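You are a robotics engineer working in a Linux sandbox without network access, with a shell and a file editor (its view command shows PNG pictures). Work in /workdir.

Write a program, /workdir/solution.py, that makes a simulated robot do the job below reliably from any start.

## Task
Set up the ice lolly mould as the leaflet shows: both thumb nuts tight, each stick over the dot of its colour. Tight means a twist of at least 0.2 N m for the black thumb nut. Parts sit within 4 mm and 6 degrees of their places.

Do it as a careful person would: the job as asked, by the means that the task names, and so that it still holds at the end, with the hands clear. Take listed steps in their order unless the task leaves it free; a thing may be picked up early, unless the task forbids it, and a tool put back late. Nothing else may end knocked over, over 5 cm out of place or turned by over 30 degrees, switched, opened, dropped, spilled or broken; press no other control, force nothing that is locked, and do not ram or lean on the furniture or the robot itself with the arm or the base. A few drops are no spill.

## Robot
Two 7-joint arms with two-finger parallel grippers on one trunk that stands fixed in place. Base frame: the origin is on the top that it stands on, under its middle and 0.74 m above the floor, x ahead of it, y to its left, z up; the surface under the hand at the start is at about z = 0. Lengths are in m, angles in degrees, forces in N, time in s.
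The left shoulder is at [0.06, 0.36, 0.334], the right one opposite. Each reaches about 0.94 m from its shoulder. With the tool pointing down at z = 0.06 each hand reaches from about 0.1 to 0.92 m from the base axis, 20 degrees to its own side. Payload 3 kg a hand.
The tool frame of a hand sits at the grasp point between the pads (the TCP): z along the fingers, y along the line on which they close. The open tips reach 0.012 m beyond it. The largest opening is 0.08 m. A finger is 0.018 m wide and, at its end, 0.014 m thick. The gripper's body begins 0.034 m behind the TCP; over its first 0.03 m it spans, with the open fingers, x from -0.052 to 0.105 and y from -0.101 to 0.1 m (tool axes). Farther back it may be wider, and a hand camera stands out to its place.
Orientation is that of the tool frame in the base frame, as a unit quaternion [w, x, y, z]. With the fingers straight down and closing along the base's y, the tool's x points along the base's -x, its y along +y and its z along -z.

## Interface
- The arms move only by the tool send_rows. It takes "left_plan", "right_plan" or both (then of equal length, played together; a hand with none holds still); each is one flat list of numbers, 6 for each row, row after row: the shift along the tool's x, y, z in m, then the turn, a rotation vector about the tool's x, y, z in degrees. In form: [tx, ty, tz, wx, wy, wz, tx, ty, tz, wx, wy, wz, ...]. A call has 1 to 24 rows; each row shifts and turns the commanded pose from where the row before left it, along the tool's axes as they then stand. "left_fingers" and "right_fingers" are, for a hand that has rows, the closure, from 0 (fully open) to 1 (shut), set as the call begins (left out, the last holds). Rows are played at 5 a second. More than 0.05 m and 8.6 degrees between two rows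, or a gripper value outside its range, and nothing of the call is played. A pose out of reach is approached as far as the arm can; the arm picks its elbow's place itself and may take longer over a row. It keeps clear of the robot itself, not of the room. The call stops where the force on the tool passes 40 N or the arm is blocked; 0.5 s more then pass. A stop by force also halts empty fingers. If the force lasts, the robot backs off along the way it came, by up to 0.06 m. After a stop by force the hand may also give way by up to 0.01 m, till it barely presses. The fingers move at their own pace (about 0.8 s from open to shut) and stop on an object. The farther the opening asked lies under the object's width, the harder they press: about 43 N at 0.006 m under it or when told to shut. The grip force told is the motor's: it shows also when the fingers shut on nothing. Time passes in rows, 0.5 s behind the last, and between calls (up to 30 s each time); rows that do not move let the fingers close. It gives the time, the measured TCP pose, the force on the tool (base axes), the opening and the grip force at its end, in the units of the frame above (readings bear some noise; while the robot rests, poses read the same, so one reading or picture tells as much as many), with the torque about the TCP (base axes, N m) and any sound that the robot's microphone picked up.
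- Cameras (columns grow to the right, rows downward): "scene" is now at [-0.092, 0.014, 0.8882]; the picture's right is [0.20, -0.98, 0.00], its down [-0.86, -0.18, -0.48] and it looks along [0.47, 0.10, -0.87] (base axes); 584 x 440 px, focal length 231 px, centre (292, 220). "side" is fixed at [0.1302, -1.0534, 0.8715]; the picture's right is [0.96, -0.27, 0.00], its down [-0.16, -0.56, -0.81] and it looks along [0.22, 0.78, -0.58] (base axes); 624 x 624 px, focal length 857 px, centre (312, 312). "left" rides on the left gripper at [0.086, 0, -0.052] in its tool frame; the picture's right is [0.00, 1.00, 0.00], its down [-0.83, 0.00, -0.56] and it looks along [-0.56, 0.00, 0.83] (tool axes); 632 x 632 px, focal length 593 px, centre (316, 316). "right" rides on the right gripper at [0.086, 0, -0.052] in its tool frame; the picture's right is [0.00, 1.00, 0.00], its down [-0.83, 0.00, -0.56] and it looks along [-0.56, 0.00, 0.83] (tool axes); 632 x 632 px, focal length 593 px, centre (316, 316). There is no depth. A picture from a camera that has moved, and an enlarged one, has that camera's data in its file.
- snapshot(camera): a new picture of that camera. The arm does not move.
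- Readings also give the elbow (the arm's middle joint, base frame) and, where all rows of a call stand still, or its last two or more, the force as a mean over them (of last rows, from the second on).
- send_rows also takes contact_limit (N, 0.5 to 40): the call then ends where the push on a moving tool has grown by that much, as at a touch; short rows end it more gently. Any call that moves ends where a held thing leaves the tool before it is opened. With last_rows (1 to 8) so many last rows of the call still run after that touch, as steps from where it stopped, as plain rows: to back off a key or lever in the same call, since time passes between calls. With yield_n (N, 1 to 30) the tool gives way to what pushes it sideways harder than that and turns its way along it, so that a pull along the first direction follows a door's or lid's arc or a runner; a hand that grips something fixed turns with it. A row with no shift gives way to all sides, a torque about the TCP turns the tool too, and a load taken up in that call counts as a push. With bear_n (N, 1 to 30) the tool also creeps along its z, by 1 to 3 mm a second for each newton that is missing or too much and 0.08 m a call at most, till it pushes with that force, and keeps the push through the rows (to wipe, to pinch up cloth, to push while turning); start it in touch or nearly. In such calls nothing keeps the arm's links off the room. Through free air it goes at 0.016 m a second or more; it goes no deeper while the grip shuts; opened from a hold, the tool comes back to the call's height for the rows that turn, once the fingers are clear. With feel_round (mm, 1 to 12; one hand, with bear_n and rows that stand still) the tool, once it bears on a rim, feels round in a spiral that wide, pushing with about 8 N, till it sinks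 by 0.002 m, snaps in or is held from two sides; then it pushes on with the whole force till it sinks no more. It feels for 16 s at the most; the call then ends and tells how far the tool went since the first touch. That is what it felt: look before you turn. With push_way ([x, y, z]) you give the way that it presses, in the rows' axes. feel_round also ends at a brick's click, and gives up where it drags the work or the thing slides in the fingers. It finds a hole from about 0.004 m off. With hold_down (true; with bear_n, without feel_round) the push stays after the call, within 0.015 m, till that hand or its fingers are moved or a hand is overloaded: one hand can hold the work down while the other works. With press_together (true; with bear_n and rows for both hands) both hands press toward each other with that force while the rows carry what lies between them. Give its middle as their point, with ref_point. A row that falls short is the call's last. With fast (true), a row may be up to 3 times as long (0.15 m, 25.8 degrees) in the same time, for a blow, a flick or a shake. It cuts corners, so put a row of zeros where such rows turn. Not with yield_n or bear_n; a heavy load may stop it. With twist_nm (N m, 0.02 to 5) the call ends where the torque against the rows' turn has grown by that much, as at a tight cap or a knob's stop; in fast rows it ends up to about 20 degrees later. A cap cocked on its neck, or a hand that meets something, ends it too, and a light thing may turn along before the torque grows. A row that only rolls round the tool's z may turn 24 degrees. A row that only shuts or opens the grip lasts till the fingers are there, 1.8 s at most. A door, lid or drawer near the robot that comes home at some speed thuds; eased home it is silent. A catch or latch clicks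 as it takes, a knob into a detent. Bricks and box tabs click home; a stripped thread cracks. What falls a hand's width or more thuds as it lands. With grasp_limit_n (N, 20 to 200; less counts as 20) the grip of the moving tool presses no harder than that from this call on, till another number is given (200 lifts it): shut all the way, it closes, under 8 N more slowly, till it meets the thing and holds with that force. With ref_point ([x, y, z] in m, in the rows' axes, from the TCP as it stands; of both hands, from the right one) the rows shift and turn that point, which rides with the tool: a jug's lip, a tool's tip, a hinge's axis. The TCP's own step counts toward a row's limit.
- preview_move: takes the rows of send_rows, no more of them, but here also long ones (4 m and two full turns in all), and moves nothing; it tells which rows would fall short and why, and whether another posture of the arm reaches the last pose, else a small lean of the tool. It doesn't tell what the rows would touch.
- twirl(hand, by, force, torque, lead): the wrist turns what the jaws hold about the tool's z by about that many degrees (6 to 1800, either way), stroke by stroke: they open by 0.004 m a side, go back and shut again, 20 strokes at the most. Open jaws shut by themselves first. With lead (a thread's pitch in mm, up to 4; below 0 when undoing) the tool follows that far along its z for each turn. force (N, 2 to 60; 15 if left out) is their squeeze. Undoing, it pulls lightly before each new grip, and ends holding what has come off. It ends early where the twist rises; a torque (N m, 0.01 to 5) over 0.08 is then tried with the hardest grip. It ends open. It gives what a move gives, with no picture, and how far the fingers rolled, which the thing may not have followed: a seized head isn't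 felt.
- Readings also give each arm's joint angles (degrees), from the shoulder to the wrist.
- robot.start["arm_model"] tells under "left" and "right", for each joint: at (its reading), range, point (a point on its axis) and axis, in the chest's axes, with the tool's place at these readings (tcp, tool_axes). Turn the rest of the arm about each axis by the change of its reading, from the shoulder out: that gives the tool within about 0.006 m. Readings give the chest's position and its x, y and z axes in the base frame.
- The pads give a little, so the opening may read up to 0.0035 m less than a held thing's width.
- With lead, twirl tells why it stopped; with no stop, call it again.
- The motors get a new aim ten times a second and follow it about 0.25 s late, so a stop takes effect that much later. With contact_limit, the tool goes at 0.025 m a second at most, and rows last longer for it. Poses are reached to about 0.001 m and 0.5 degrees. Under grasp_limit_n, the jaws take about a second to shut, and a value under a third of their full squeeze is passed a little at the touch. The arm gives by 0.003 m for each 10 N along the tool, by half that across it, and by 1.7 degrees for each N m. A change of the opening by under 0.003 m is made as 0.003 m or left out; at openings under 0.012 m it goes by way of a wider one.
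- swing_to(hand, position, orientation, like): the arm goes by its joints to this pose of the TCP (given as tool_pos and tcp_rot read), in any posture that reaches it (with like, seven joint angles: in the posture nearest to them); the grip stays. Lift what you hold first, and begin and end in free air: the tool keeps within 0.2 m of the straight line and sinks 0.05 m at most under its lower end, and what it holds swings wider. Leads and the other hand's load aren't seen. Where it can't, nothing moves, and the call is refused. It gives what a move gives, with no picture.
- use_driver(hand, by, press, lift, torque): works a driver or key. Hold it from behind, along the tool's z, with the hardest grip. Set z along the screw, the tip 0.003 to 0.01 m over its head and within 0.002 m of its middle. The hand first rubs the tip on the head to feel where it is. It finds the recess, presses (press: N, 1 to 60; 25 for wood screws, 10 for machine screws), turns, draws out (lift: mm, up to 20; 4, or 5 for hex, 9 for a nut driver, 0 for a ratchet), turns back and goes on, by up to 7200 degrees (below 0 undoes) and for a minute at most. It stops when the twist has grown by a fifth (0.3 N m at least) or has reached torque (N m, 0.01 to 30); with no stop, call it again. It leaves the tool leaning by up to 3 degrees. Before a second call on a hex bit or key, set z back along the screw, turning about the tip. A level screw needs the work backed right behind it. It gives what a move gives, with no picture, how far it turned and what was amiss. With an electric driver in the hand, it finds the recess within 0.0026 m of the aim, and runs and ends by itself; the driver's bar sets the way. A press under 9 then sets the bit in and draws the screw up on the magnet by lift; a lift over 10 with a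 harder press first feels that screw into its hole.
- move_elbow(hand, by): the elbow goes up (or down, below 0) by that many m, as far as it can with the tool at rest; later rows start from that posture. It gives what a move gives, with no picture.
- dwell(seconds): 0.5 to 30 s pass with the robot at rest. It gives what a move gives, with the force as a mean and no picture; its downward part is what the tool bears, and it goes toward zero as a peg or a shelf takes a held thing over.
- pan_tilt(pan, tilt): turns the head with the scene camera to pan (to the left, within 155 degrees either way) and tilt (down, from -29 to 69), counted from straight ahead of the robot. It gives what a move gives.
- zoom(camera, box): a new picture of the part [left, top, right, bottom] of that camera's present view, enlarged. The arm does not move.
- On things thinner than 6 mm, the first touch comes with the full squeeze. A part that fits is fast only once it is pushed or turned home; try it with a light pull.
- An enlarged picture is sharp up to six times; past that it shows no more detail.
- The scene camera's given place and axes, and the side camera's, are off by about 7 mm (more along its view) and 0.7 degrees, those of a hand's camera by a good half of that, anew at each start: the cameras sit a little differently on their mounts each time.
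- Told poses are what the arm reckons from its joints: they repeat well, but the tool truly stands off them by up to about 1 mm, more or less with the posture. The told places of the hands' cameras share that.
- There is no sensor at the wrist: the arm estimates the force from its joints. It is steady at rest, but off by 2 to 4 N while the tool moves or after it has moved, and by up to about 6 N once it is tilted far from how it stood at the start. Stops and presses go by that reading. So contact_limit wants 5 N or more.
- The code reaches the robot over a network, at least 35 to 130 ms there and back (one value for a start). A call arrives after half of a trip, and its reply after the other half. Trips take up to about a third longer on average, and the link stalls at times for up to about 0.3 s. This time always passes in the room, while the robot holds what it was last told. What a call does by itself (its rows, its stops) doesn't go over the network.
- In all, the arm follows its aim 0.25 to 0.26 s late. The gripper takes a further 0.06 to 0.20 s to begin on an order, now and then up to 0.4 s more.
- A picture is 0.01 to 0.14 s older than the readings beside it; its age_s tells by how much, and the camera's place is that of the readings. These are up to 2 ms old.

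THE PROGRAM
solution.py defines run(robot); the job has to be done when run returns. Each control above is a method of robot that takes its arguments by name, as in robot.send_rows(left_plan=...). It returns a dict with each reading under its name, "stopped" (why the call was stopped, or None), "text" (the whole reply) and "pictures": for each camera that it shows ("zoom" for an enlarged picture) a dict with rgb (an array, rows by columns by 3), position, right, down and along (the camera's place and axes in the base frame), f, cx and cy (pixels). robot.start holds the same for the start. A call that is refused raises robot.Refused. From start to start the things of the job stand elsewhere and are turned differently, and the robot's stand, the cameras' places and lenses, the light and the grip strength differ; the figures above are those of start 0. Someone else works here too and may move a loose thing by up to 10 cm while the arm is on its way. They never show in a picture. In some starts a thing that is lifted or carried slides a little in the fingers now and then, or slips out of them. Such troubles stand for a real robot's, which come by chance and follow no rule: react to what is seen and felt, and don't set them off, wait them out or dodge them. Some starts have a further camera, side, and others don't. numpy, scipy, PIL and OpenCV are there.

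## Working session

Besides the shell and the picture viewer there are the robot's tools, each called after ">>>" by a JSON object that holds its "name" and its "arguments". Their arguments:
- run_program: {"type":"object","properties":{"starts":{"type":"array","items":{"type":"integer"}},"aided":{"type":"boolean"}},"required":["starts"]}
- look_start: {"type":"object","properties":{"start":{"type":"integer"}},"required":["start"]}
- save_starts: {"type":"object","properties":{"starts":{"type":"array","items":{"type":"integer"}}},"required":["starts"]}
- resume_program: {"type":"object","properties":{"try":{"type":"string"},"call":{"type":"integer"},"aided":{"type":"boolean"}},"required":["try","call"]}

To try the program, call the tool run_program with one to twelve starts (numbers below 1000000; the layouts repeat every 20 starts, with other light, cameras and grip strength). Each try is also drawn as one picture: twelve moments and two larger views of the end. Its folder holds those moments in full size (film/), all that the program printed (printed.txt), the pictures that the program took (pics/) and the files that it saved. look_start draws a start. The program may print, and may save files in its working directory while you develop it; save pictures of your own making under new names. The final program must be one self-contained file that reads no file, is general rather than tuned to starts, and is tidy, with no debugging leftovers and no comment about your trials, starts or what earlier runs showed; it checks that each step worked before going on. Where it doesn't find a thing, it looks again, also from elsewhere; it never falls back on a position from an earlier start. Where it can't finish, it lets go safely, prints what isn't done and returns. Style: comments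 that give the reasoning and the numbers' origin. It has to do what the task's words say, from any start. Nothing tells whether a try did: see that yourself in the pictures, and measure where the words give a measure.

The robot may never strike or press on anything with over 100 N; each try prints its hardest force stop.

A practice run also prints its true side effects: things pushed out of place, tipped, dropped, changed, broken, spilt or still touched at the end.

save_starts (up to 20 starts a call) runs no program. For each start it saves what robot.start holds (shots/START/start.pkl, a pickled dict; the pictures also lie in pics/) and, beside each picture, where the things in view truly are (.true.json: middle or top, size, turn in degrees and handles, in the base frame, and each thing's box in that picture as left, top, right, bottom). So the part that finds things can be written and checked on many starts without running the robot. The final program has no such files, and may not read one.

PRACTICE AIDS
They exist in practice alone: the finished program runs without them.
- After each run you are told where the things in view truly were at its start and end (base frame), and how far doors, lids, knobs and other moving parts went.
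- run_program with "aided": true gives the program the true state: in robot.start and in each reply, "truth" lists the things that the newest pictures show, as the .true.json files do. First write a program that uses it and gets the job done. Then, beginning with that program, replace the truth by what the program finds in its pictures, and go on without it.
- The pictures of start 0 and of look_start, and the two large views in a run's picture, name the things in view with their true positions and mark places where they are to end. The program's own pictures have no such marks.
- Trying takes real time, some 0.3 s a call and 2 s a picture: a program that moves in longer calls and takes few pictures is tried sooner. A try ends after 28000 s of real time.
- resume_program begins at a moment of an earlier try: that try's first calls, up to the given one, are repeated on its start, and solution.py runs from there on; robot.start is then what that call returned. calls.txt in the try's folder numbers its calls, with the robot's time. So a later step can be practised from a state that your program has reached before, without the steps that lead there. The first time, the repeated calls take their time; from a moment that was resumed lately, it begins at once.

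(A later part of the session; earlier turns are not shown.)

View /workdir/v/a.png

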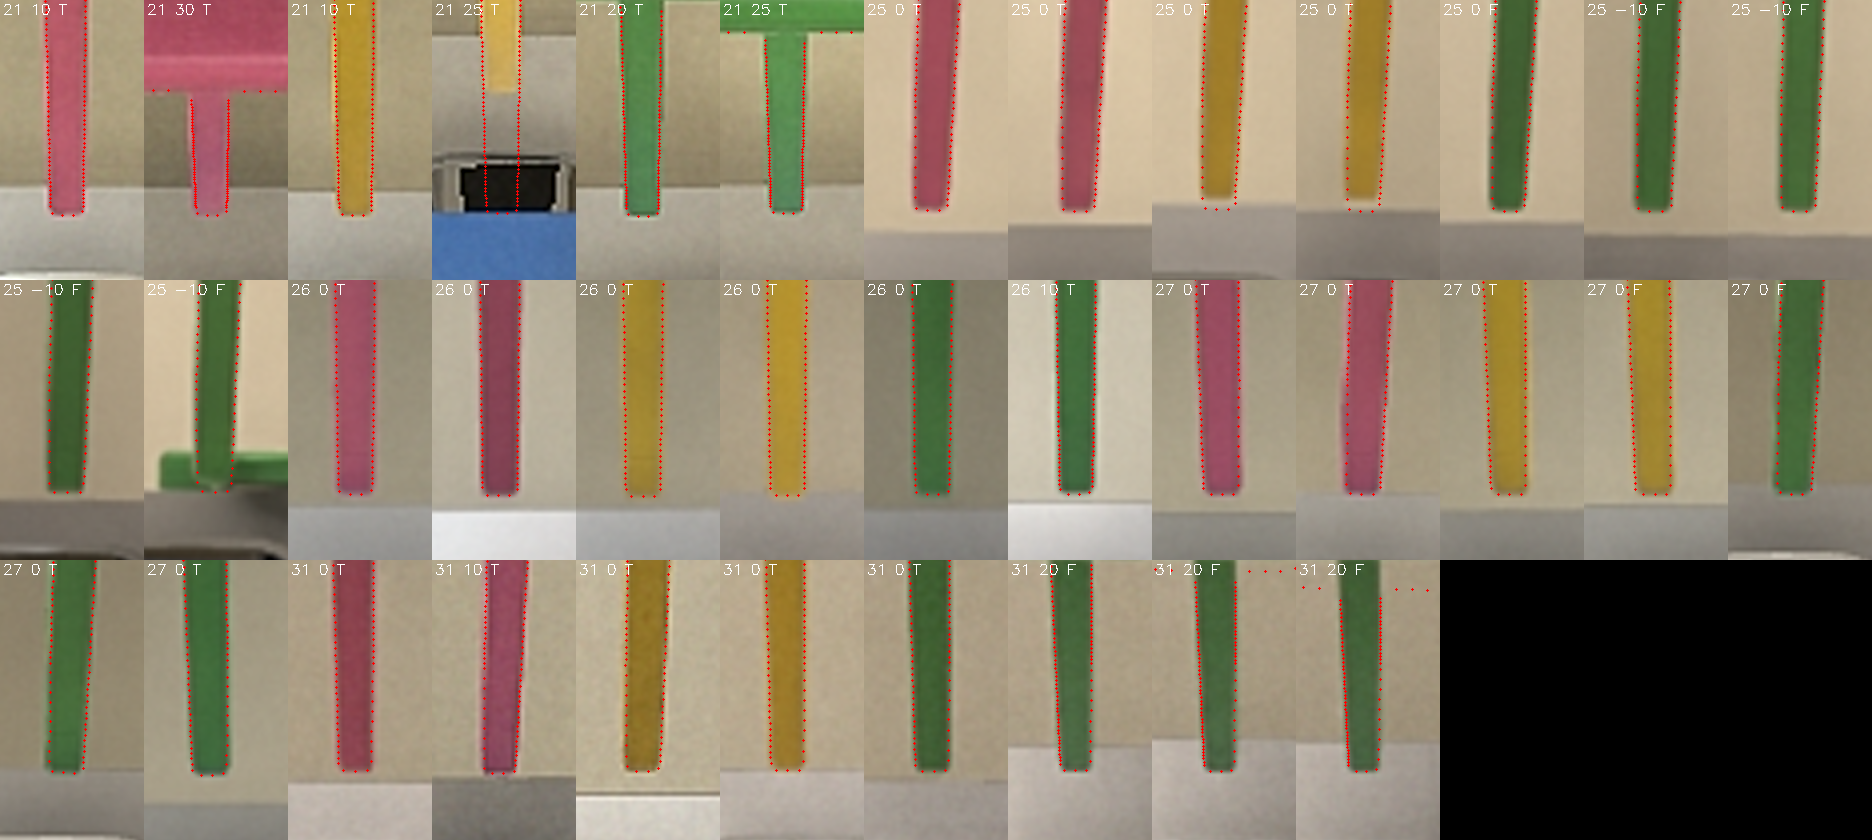

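```bash
cd /workdir && cat build.sh && wc -l src/* && ls
```

```text
#!/bin/bash
# main.py keeps the #DEV lines; final.py has none
cd /workdir; cat src/p*.py > main.py; python3 -m py_compile main.py; grep -v '#DEV' main.py > final.py; python3 -m py_compile final.py
   250 src/p1_parts.py
   324 src/p2_vision.py
   251 src/p3_arm.py
   215 src/p4_plan.py
   386 src/p5_find.py
   351 src/p6_handle.py
   349 src/p7_job.py
  2126 total
__pycache__
a.txt
b.txt
build.sh
cal7_avg0.npy
cal7_cam0.npy
cal7_cam1.npy
cal7_mix0.npy
cal7_mix1.npy
cal7_tool0.npy
dev.py
devlib.py
e1.py
e2.py
final.py
kin.py
lay.py
lg
ln
m2.py
main.py
meas.py
mont.py
off.py
pics
runs
shots
sol_dev.py
sol_nut.py
sol_stat.py
solution.py
src
src_019
start0
t1.py
t2.py
t3.py
t4.py
t4k.py
t5.py
t6.py
tr
tri.py
v
```

```bash
cd /workdir && cat src/p1*.py
```

```text
"""Set up the ice lolly mould: cups, guide bar, thumb nuts, then the sticks.

There is no depth picture, so every thing is located by fitting the edges of its
known shape to the pictures.  The fits are under a millimetre wide, less than the
error of the arm and of the cameras' mounts; a part is therefore measured in the
hand, in the same picture as the place where it goes, before it is lowered.
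Lengths are in m, angles in degrees, poses are 4 x 4 matrices in the base frame.
"""
import contextlib
import functools
import itertools
import re

import cv2
import numpy as np
from numpy.linalg import inv, norm
from scipy.optimize import linear_sum_assignment
from scipy.spatial.distance import cdist
from scipy.spatial.transform import Rotation
from dev import log, fmt, save  #DEV


# ---------------------------------------------------------------- geometry

def turn(axis, degrees):
    """Rotation matrices about axis 0, 1 or 2, one for each angle given."""
    a = np.radians(np.asarray(degrees, float))
    i, j = (axis + 1) % 3, (axis + 2) % 3
    R = np.zeros(a.shape + (3, 3))
    R[..., axis, axis] = 1
    R[..., i, i] = R[..., j, j] = np.cos(a)
    R[..., j, i], R[..., i, j] = np.sin(a), -np.sin(a)
    return R


def rigid(R, p):
    T = np.eye(4)
    T[:3, :3], T[:3, 3] = R, p
    return T


def pose(x=0.0, y=0.0, z=0.0, yaw=0.0, pitch=0.0, roll=0.0):
    return rigid(turn(2, yaw) @ turn(1, pitch) @ turn(0, roll), (x, y, z))


def nudge(six):
    """The pose for a shift and a rotation vector."""
    return rigid(Rotation.from_rotvec(six[3:], degrees=True).as_matrix(), six[:3])


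def rotvec(T):
    return Rotation.from_matrix(T[:3, :3]).as_rotvec(degrees=True)


def raised(T, dz):
    return pose(z=dz) @ T


def above(tool, height):
    """The tool raised in the plane of its pads, so that what lies between them stays so."""
    return pose(*height * unit((0, 0, 1) - tool[2, 1] * tool[:3, 1])) @ tool


def blend(A, B, t):
    """The pose at a share t of the straight way between two poses."""
    return pose(*t * (B - A)[:3, 3]) @ A @ nudge(np.r_[0, 0, 0, t * rotvec(inv(A) @ B)])


def apply(T, points):
    return np.asarray(points) @ T[:3, :3].T + T[:3, 3]


def apart(A, B):
    """Distance and angle between two poses."""
    return norm(A[:3, 3] - B[:3, 3]), norm(rotvec(inv(A) @ B))


def near(A, B, distance, angle):
    d, a = apart(A, B)
    return d <= distance and a <= angle


def tilt(T):
    return np.degrees(np.arccos(np.clip(T[2, 2], -1, 1)))


def heading(T):
    return np.degrees(np.arctan2(T[1, 0], T[0, 0]))


def level(T, z):
    """The same pose set upright at a height."""
    return pose(T[0, 3], T[1, 3], z, heading(T))


def grid(*axes):
    return np.stack(np.meshgrid(*axes, indexing="ij"), -1).reshape(-1, len(axes))


def unit(v):
    return v / (norm(v, axis=-1, keepdims=True) + 1e-12)


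def ring(hx, hy, corner, z, x=0.0, y=0.0):
    """A level rectangle with round corners, anticlockwise; hx and hy are half sizes."""
    points = []
    for quarter, (sx, sy) in enumerate([(1, 1), (-1, 1), (-1, -1), (1, -1)]):
        for a in np.radians(90 * quarter + np.linspace(0, 90, 6)):
            points.append((x + sx * (hx - corner) + corner * np.cos(a),
                           y + sy * (hy - corner) + corner * np.sin(a), z))
    return np.array(points)


def prism(hx, hy, corner, bottom, top, x=0.0, y=0.0, bevel=0.0):
    """The corners of an upright convex solid."""
    levels = [(0, bottom + bevel), (0, top - bevel)]
    if bevel:
        levels += [(bevel, bottom), (bevel, top)]
    return np.vstack([ring(hx - less, hy - less, max(corner - less, 0), z, x, y)
                      for less, z in levels])


def along(loop, spacing):
    """Evenly spaced points on a closed polygon, and its direction at each."""
    steps = np.roll(loop, -1, 0) - loop
    ends = np.cumsum(norm(steps, axis=1))
    count = max(12, int(ends[-1] / spacing))
    at = (np.arange(count) + 0.5) / count * ends[-1]
    side = np.searchsorted(ends, at)
    way = unit(steps[side])
    return loop[side] + steps[side] - way * (ends[side] - at)[:, None], way


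def skin(solid, spacing):
    """Points all over the box around a solid, for the checks of clearance."""
    low, high = solid.min(0), solid.max(0)
    p = grid(*(np.linspace(a, b, int(np.ceil((b - a) / spacing)) + 1) for a, b in zip(low, high)))
    return p[(np.isclose(p, low) | np.isclose(p, high)).any(1)]


# ---------------------------------------------------------------- the things
# All sizes are those of the product, measured in calibrated close pictures.

class Shape:
    """A kind of thing.

    key: the picture channel (see View.key) in which it stands out.
    solids: convex pieces; with outlined, their silhouette counts as an edge.
    rims: further edges, on faces that look up.  Seen from above, a rim has the
    high side of the key on its left, so holes run clockwise.
    """

    def __init__(self, name, key, solids, rims=(), outlined=True, spacing=0.008):
        self.name, self.key, self.solids = name, key, solids
        self.rims, self.outlined = rims, outlined
        self.corners = np.vstack(solids)
        self.box = np.array([self.corners.min(0), self.corners.max(0)])
        self.middle = self.box.mean(0)
        self.skin = np.vstack([skin(solid, spacing) for solid in solids])
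        self.depth = -self.box[0, 2]        # from the origin down to its foot


class Thing:
    def __init__(self, shape, where):
        self.shape, self.pose = shape, where
        self.seat = None        # index of its pocket, stud or slot, once it is there

    @property
    def centre(self):
        return apply(self.pose, self.shape.middle)

    def solids(self):
        return [apply(self.pose, solid) for solid in self.shape.solids]


PLACES = 0.036 * (np.arange(6) - 2.5)       # pockets, slots and dots along the frame
STUDS = (-0.126, 0.126)
DECK_Z, RIM_Z, BAR_Z, STUD_Z = 0.075, 0.091, 0.099, 0.111      # tops, over the table
DOT_Y, DOT_Z = 0.040, 0.060
BOARD_Z = 0.020                             # thickness of the tray and the cup holder
COLOURS = ("pink", "yellow", "green")       # in the leaflet's order, steps 5 to 7

# Origin on the table under its middle, x along its length.
FRAME = Shape(
    "frame", "any",
    [prism(0.14, 0.04, 0, 0, DECK_Z)]
    + [prism(0.009, 0.009, 0.009, DECK_Z, RIM_Z, x) for x in STUDS]
    + [prism(0.004, 0.004, 0.004, RIM_Z, STUD_Z, x) for x in STUDS]
    + [prism(0.016, 0.06, 0, 0, 0.005, x) for x in (-0.124, 0.124)],
    [ring(0.1399, 0.0399, 0, DECK_Z)]
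    + [ring(0.0124, 0.0233, 0.004, DECK_Z, x)[::-1] for x in PLACES],
    outlined=False, spacing=0.01)

# The parts have their origin in the middle of their top.
CUP_SOLIDS = [prism(0.0115, 0.0225, 0.008, -0.013, 0),
              prism(0.0145, 0.0255, 0.009, -0.016, -0.013),
              np.vstack([ring(0.0115, 0.0225, 0.008, -0.016), ring(0.008, 0.018, 0.006, -0.082)])]
CUP_MOUTH = ring(0.0106, 0.0219, 0.007, 0)
CUP = Shape("cup", "dark", CUP_SOLIDS, [CUP_MOUTH], outlined=False)
CUP_SIDE = Shape("cup", "any", CUP_SOLIDS)      # as it looks where its mouth doesn't show
BAR = Shape(
    "guide bar", "blue", [prism(0.14, 0.015, 0.004, -0.008, 0)],
    [ring(0.002, 0.0056, 0, 0, x)[::-1] for x in PLACES]
    + [ring(0.0045, 0.0045, 0.0045, 0, x)[::-1] for x in STUDS])
NUT = Shape("thumb nut", "dark", [prism(0.0134, 0.0134, 0.0134, -0.0104, 0),
                                  prism(0.007, 0.007, 0.007, -0.015, -0.0104)])
HANDLE = 0.041              # from a stick's top to the underside of its collar
STICKS = {colour: Shape(colour + " stick", colour,
                        [prism(0.00295, 0.00645, 0.0026, -0.040, 0, bevel=0.0012),
                         prism(0.00533, 0.0118, 0.0012, -HANDLE, -0.038, bevel=0.0006),
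                         prism(0.0012, 0.00475, 0.0005, -0.102, -0.040)])
          for colour in COLOURS}

COUNTS = {CUP: 6, BAR: 1, NUT: 2, **{stick: 2 for stick in STICKS.values()}}


def resting(shape, **turns):
    """The pose of a part that is turned like this and set on the table, over the origin."""
    T = pose(**turns) @ pose(*-shape.middle)
    return raised(T, -apply(T, shape.corners)[:, 2].min())


# How each part can come to rest, the handiest way first.  Flange and collar prop
# a lying cup and stick up by a few degrees.
RESTS = {CUP: [resting(CUP), resting(CUP, pitch=84.4), resting(CUP, roll=83.5), resting(CUP, pitch=180)],
         BAR: [resting(BAR), resting(BAR, roll=90)],
         NUT: [resting(NUT), resting(NUT, pitch=90), resting(NUT, pitch=180)],
         **{stick: [resting(stick, pitch=93.4)] for stick in STICKS.values()}}

# All the ways in which a fallen part may be turned, about 0.012 m apart at its ends.
ATTITUDES = {shape: Rotation.from_euler(axes, grid(*angles), degrees=True).as_matrix()
             for shape, axes, *angles in [
                 (CUP, "ZYZ", range(0, 360, 15), range(0, 181, 15), range(0, 180, 45)),
                 (BAR, "ZYX", range(0, 180, 4), range(-24, 25, 6), (0, 90)),
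                 (NUT, "ZYZ", range(0, 360, 30), range(0, 181, 30), [0]),
                 *[(stick, "ZYZ", range(0, 360, 12), range(0, 181, 15), (0, 90)) for stick in STICKS.values()]]}

TRAY = Shape("tray", "any", [prism(0.135, 0.15, 0.012, -BOARD_Z, 0)],
             [ring(0.135, 0.15, 0.012, 0)], outlined=False, spacing=0.012)
TRAY_SLOTS = list(itertools.product((-0.095, -0.035, 0.025), (0.02, 0.10)))
HOLDER = Shape("cup holder", "blue", [prism(0.135, 0.15, 0.012, -BOARD_Z, 0)], spacing=0.012)

# A board that leans back, as a stair of thin slabs; origin under its front edge.
LEAFLET = Shape(
    "leaflet", "any",
    [np.array([(x, y, z) for y in (-0.21, 0.21) for z in (0.265 * t, 0.265 * (t + 0.1))
               for x in (z * 0.193 / 0.265, 0.2)]) for t in np.arange(10) / 10],
    outlined=False, spacing=0.03)
```

```bash
cd /workdir && cat src/p2*.py
```

```text
# ---------------------------------------------------------------- seeing

# Each key is high on its own colour and about zero or less on grey and on the others.
KEYS = {"dark": lambda r, g, b: -(r + g + b) / 3,
        "pink": lambda r, g, b: r - g,
        "yellow": lambda r, g, b: np.minimum(r, g) - b,
        "green": lambda r, g, b: g - np.maximum(r, b),
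        "blue": lambda r, g, b: b - r}
# The share of a pixel's brightness that the key reaches on that colour, taken half
# way between the part itself and the beige table under a colour cast.
PURITY = {"pink": 0.38, "yellow": 0.33, "green": 0.2, "blue": 0.25}
# A step of the key (of 255) that is surely an edge and not grain.  Bare steel on
# the table ("any": all three colours, either way round) is the faintest.
STEP = {"any": 8, "dark": 20, "pink": 15, "yellow": 15, "green": 10, "blue": 10}


def pick(image, uv):
    """Bilinear samples of an image at a 2-d array of pixel positions."""
    uv = uv.astype(np.float32)
    values = cv2.remap(image, uv[..., 0], uv[..., 1], cv2.INTER_LINEAR,
                       borderMode=cv2.BORDER_REPLICATE)
    return values.reshape(uv.shape[:2] + (-1,))


def within(uv, polygon, margin=0.0):
    """Which pixels lie in an anticlockwise convex polygon grown by the margin."""
    way = unit(np.roll(polygon, -1, 0) - polygon)
    inward = way[:, ::-1] * (1, -1)
    return (uv @ inward.T - (polygon * inward).sum(1) >= -margin).all(-1)


class View:
    """A picture, with the camera's pose; for a hand camera also the hand's state."""

    def __init__(self, picture, arm=None):
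        self.rgb = cv2.GaussianBlur(np.asarray(picture["rgb"], np.float32), (0, 0), 0.7)
        self.f = picture["f"]
        self.centre = np.array([picture["cx"], picture["cy"]]) - 0.5     # to array indices
        self.size = np.array(self.rgb.shape[1::-1])
        axes = np.stack([picture["right"], picture["down"], picture["along"]], 1)
        self.told = rigid(Rotation.from_matrix(axes).as_matrix(), picture["position"])
        self.arm, self.keys, self.fingers = arm, {"any": self.rgb}, []
        self.held, self.load = None, []
        if arm:
            # The picture's axes have a digit more than the tool's quaternion.
            self.tool = rigid((self.told @ inv(MOUNT))[:3, :3], arm.tool[:3, 3])
            self.fingers = [apply(self.tool, solid) for solid in finger_solids(arm.gap)]
            if arm.held:
                arm.held.pose = self.tool @ inv(arm.grasp)
                self.held, self.load = arm.held.shape, arm.held.solids()

    @property
    def camera(self):
        return self.tool @ self.arm.mount if self.arm else self.told

    def key(self, name):
        if name not in self.keys:
            key = KEYS[name](*cv2.split(self.rgb))
            # Against a stick, the differences among all other things must count for nothing.
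            self.keys[name] = (key - PURITY[name] / 2 * self.rgb.max(2)).clip(0) if name in COLOURS else key
        return self.keys[name]

    def project(self, points):
        c = apply(inv(self.camera), points)
        return self.centre + self.f * c[..., :2] / np.maximum(c[..., 2:], 0.005)

    def ground(self, uv, z):
        """Where the rays through pixels come down to a height; NaN if they don't."""
        eye, flat = self.camera[:3, 3], (uv - self.centre) / self.f
        rays = flat @ self.camera[:3, :2].T + self.camera[:3, 2]
        return eye + rays * (z - eye[2]) / np.where(rays[..., 2:] < 0, rays[..., 2:], np.nan)

    def shows(self, uv):
        return ((uv > 3) & (uv < self.size - 4)).all(-1)

    def hull(self, points):
        """Indices of the points on the silhouette, anticlockwise as seen."""
        rays = apply(inv(self.camera), points)
        ahead = unit(unit(rays).mean(0))       # a plane that has them all in front
        right = unit(np.cross((0, 1, 0), ahead))
        flat = rays @ np.stack([right, np.cross(ahead, right)], 1) / (rays @ ahead)[:, None]
        return cv2.convexHull(flat.astype(np.float32), clockwise=True, returnPoints=False)[:, 0]

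    def covered(self, points, solids, margin):
        """Which points are in line with one of the solids, grown by margin pixels."""
        eye = self.camera[:3, 3]
        rays = unit(points - eye)
        hit = np.zeros(points.shape[:-1], bool)
        for solid in solids:
            cone = solid[self.hull(solid)] - eye
            walls = unit(np.cross(np.roll(cone, -1, 0), cone))
            hit |= (rays @ walls.T > -margin / self.f).all(-1)
        return hit

    def mask(self, blockers):
        """A picture that is 0 on the fingers, their load and these solids, and else 1."""
        free = np.zeros(self.size[::-1], np.float32)
        free[3:-3, 3:-3] = 1
        for solid in [*self.fingers, *self.load, *blockers]:
            if apply(inv(self.camera), solid)[:, 2].min() > 0.01:
                cv2.fillConvexPoly(free, self.project(solid[self.hull(solid)]).astype(np.int32), 0)
        return free

    def colours(self, points):
        """The colours at those of the points that the picture shows."""
        uv = self.project(points)
        seen = self.shows(uv) & ~self.covered(points, self.fingers, 3)
        return pick(self.rgb, uv[None])[0][seen]

    def share(self, points, colour):
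        """The share of all the points that are seen to have this colour."""
        rgb = self.colours(points)
        return np.sum(KEYS[colour](*rgb.T) > PURITY[colour] * (rgb.max(1) + 10)) / len(points)

    def aspect(self, shape, where):
        """The shape as this camera has it: from under 20 degrees a cup's mouth is a sliver."""
        eye = unit(apply(inv(where), self.camera[:3, 3]))
        return CUP_SIDE if shape is CUP and (eye[2] < 0.34 or tilt(where) > 25) else shape

    def edges(self, shape, where, blockers=(), floor=-1):
        """Points (in the thing's own frame) and directions of the edges on show."""
        eye = apply(inv(where), self.camera[:3, 3])
        spacing = 5 * norm(eye) / self.f        # about five pixels
        found = [along(rim, spacing) for rim in shape.rims if eye[2] > rim[0, 2]]
        solids = [apply(where, solid) for solid in shape.solids] if shape.outlined else []
        for i, solid in enumerate(solids):
            points, ways = along(shape.solids[i][self.hull(solid)], spacing)
            free = ~self.covered(apply(where, points), solids[:i] + solids[i + 1:], 2)
            found.append((points[free], ways[free]))
        if not found:
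            return np.zeros((2, 0, 3))
        points, ways = map(np.vstack, zip(*found))
        world = apply(where, points)
        blockers = [*self.fingers, *blockers, *(self.load if shape is not self.held else [])]
        seen = self.shows(self.project(world)) & ~self.covered(world, blockers, 4)
        seen &= world[:, 2] > floor
        return points[seen], ways[seen]

    def normals(self, where, points, ways):
        """Pixel positions of edge points, and the directions to their high side."""
        uv = self.project(apply(where, points))
        way = unit(self.project(apply(where, points + 1e-4 * ways)) - uv)
        return uv, way[:, ::-1] * (1, -1)

    def steps(self, key, uv, normals, reach):
        """The key's step over two pixels, at each half pixel across each edge."""
        at = np.arange(-reach - 1.5, reach + 1.6, 0.5)
        profile = pick(self.key(key), uv[:, None] + normals[:, None] * at[:, None])
        step = profile[:, 4:] - profile[:, :-4]
        return at[2:-2], norm(step, axis=2) if key == "any" else step[..., 0]

    def snap(self, key, uv, normals, reach):
        """How far across each edge the picture has it, and whether it has one."""
        at, step = self.steps(key, uv, normals, reach)
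        before, here, after = step[:, :-2], step[:, 1:-1], step[:, 2:]
        peaks = (here >= before) & (here > after) & (here > STEP[key])
        # Nearness counts for more than strength: highlights run beside many edges.
        merit = peaks * np.sqrt(np.abs(here)) * np.exp(-(at[1:-1] / reach) ** 2)
        best = np.arange(len(uv)), merit.argmax(1)
        a, b, c = before[best], here[best], after[best]
        return at[1:-1][best[1]] + 0.25 * (a - c) / np.minimum(a - 2 * b + c, -1e-3), peaks[best]

    def slide(self, key, uv, normals, reach):
        """The shift of all the edges together that lays most of them on edges."""
        at, step = self.steps(key, uv, normals, 1.5 * reach)
        strength = np.tanh(step / (2 * STEP[key])).clip(0).astype(np.float32)
        strength = cv2.blur(cv2.dilate(strength, np.ones((1, 5))), (5, 1))
        span = np.linspace(-reach, reach, 2 * int(min(reach, 20)) + 1)
        shifts = grid(span, span)
        index = np.rint((shifts @ normals.T - at[0]) * 2).astype(int)
        merit = strength[np.arange(len(uv)), index].mean(1)
        return shifts[np.argmax(merit - 0.05 * norm(shifts, axis=1) / reach)]


def settle(shape, views, place, slack, reach, blockers=(), floor=-1, key=None):
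    """Find the numbers for which place(numbers) lays the shape's edges on the pictures'.

    slack is how far each number may be expected to stray from zero, reach how many
    pixels the edges may be off.  Also returns the share of the edges that were found.
    """
    slack = np.asarray(slack, float)
    x = np.zeros(len(slack))
    aspects = [view.aspect(shape, place(x)) for view in views]
    for stage, span in enumerate(np.minimum((8, 6, 4, 3, 2, 2), reach)):
        where, marks, wanted = place(x * slack), [], 0
        if stage in (0, 2):
            edges = [view.edges(shape, where, blockers, floor) for view, shape in zip(views, aspects)]
        for view, shape, (points, ways) in zip(views, aspects, edges):
            if len(points) < 8:
                continue
            uv, normals = view.normals(where, points, ways)
            if stage == 0:
                uv = uv + view.slide(key or shape.key, uv, normals, reach)
            across, seen = view.snap(key or shape.key, uv, normals, span)
            marks.append((view, points[seen], normals[seen], ((uv * normals).sum(1) + across)[seen]))
            wanted += len(points)
        if sum(len(mark[1]) for mark in marks) < 8:
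            return place(0 * slack), 0.0

        def misses(x):
            where = place(x * slack)
            return np.concatenate([(view.project(apply(where, points)) * normals).sum(1) - aim
                                   for view, points, normals, aim in marks])

        for _ in range(3):
            miss = misses(x)
            J = np.stack([(misses(x + 1e-3 * e) - miss) / 1e-3 for e in np.eye(len(x))], 1)
            # Stray edges are weighted down.  Neighbouring points err alike, so a
            # picture counts as 100 readings at the most, each good to half the span.
            weight = min(1, 100 * len(marks) / len(miss)) * 4 / (span ** 2 + (3 * miss) ** 2)
            x -= np.linalg.solve(J.T * weight @ J + np.eye(len(x)), J.T * weight @ miss + x)
    return place(x * slack), np.sum(np.abs(misses(x)) < 1.5) / wanted


def fit(shape, guess, views, slack, reach=15, blockers=(), floor=-1, key=None):
    """The pose near the guess that fits the views.  slack: x, y, z and the turns about
    them, in level axes that are headed like the thing."""
    axes = level(guess, guess[2, 3])
    rest = inv(axes) @ guess
    return settle(shape, views, lambda six: axes @ nudge(six) @ rest, slack, reach, blockers, floor, key)


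def direction_maps(image, key, spread, valid=1):
    """One map of edge strength for each of 16 directions, spread over some cells.
    An edge that runs the wrong way counts against a match, so that clutter scores nothing."""
    slopes = np.stack(np.gradient(image, axis=(0, 1)), -1)
    steepest = norm(slopes, axis=-1).argmax(-1)[..., None, None]
    slope = np.take_along_axis(slopes, steepest, 2)[:, :, 0]
    strength, facing = np.tanh(1.5 * norm(slope, axis=-1) / STEP[key]) * valid, unit(slope)
    maps = []
    for a in np.arange(16) * np.pi / 8:
        c = facing @ np.float32([np.cos(a), np.sin(a)])
        c = np.abs(c) if key == "any" else c.clip(0)
        widened = cv2.dilate(strength * (1.3 * c ** 4 - 0.3), np.ones((spread, spread)))
        maps.append(cv2.blur(widened, (spread, spread), anchor=((spread - 1) // 2,) * 2))
    return np.array(maps)


def votes(maps, cells, normals, size):
    """How well edges at these cells match the maps, for each shift up to size."""
    total = np.zeros(size, np.float32)
    for (i, j), k in zip(cells, np.rint(np.arctan2(normals[:, 1], normals[:, 0]) * 8 / np.pi).astype(int)):
        total += maps[k, i:i + size[0], j:j + size[1]]
    return total


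def scan(view, shape, rest, yaws, count, blockers=(), around=None):
    """Search a picture for a thing that rests in the pose rest, shifted and turned.

    The picture is redrawn as a map at the thing's height, where its edges keep
    their size.  around: (x, y, half width) of the part to search, else the bench.
    Returns up to count poses, the likeliest first.
    """
    loops = [apply(rest, rim) for rim in shape.rims if rest[2, 2] > 0.5]
    hulls = [apply(rest, solid) for solid in shape.solids if shape.outlined]
    hulls = [h[cv2.convexHull(h[:, :2].astype(np.float32), returnPoints=False)[:, 0]] for h in hulls]
    extent = norm(np.vstack(loops + hulls)[:, :2], axis=1).max()
    cell = 0.001 if extent < 0.12 else 0.002
    marks = [along(loop, 3 * cell) for loop in loops]
    for i, hull in enumerate(hulls):
        points, ways = along(hull, 4 * cell)
        free = np.ones(len(points), bool)
        for other in hulls[:i] + hulls[i + 1:]:
            free &= ~within(points[:, :2], other[::-1, :2])
        marks.append((points[free], ways[free]))
    points, ways = map(np.vstack, zip(*marks))
    height = points[:, 2].mean()

    low, high = np.array(BENCH)
    foot = view.ground(grid((0, 1), (0, 1)) * view.size, height)[:, :2]
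    if np.isfinite(foot).all():
        low, high = np.maximum(low, foot.min(0)), np.minimum(high, foot.max(0))
    if around is not None:
        low = np.maximum(low, np.array(around[:2]) - around[2])
        high = np.minimum(high, np.array(around[:2]) + around[2])
    nx, ny = ((high - low) / cell).astype(int)
    if min(nx, ny) < 1:
        return []
    pad = int(extent / cell) + 2
    gx, gy = np.meshgrid(np.arange(-pad, nx + pad), np.arange(-pad, ny + pad), indexing="ij")
    uv = view.project(np.stack([low[0] + cell * gx, low[1] + cell * gy, height + 0 * gx], -1))
    maps = direction_maps(pick(view.key(shape.key), uv), shape.key, 2, pick(view.mask(blockers), uv)[..., 0] > 0.99)
    best, best_yaw = np.zeros((2, nx, ny), np.float32)
    for yaw in yaws:
        total = votes(maps, np.rint(points @ turn(2, yaw)[:2].T / cell).astype(int) + pad,
                      ways @ turn(2, yaw + 90).T, (nx, ny))
        best_yaw[total > best] = yaw
        best = np.maximum(best, total)
    found = []
    while len(found) < count and best.max() > 0.25 * len(points):
        i, j = np.unravel_index(best.argmax(), best.shape)
        found.append(pose(low[0] + cell * i, low[1] + cell * j, 0, best_yaw[i, j]) @ rest)
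        cv2.circle(best, (int(j), int(i)), int(0.018 / cell), 0, -1)
    return found


def hunt(shape, views, middle, taken):
    """The likeliest poses of a part in any attitude, up to 0.06 m aside of a point and
    0.02 m off its height, but not at the points taken.  Several views give the depth."""
    steps = np.arange(-20, 21) * 0.003
    places = middle + grid(steps, steps, steps[13:-13])
    places = places[cdist(places, np.reshape(taken, (-1, 3))).min(1, initial=1) > 0.018]
    outline = CUP_SIDE if shape is CUP else shape
    pad = int(norm(np.diff(shape.box, axis=0)) / 0.002)
    sheets = []
    for view in views:      # shrunk to cells of 0.002 m
        count = int(view.size[0] * apply(inv(view.camera), middle)[2] / view.f / 0.002)
        small = cv2.resize(view.key(outline.key), (count, count), interpolation=cv2.INTER_AREA)
        maps = direction_maps(np.atleast_3d(small).swapaxes(0, 1), outline.key, 3)
        scale = count / view.size[0]
        at = ((view.project(places) + 0.5) * scale).astype(int).clip(0, count - 1) @ (count, 1)
        sheets.append((view, np.pad(maps, ((0, 0), (pad, pad), (pad, pad))), count, scale, at))
    found = []
    for R in ATTITUDES[shape]:
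        where = rigid(R, middle - R @ shape.middle)
        total = np.where(places[:, 2] - middle[2] + apply(where, shape.corners)[:, 2].min() > -0.008, 0, -np.inf)
        for view, maps, count, scale, at in sheets if total.max() == 0 else ():
            uv, normals = view.normals(where, *(part[::2] for part in view.edges(outline, where)))
            cells = np.rint((uv - view.project(middle)) * scale).astype(int) + pad
            total += votes(maps, cells, normals, (count, count)).flat[at] - 0.3 * len(cells)
        found.append((total.max(), pose(*places[total.argmax()] - middle) @ where))
    return [where for _, where in sorted(found, key=lambda entry: -entry[0])[:25]]
```

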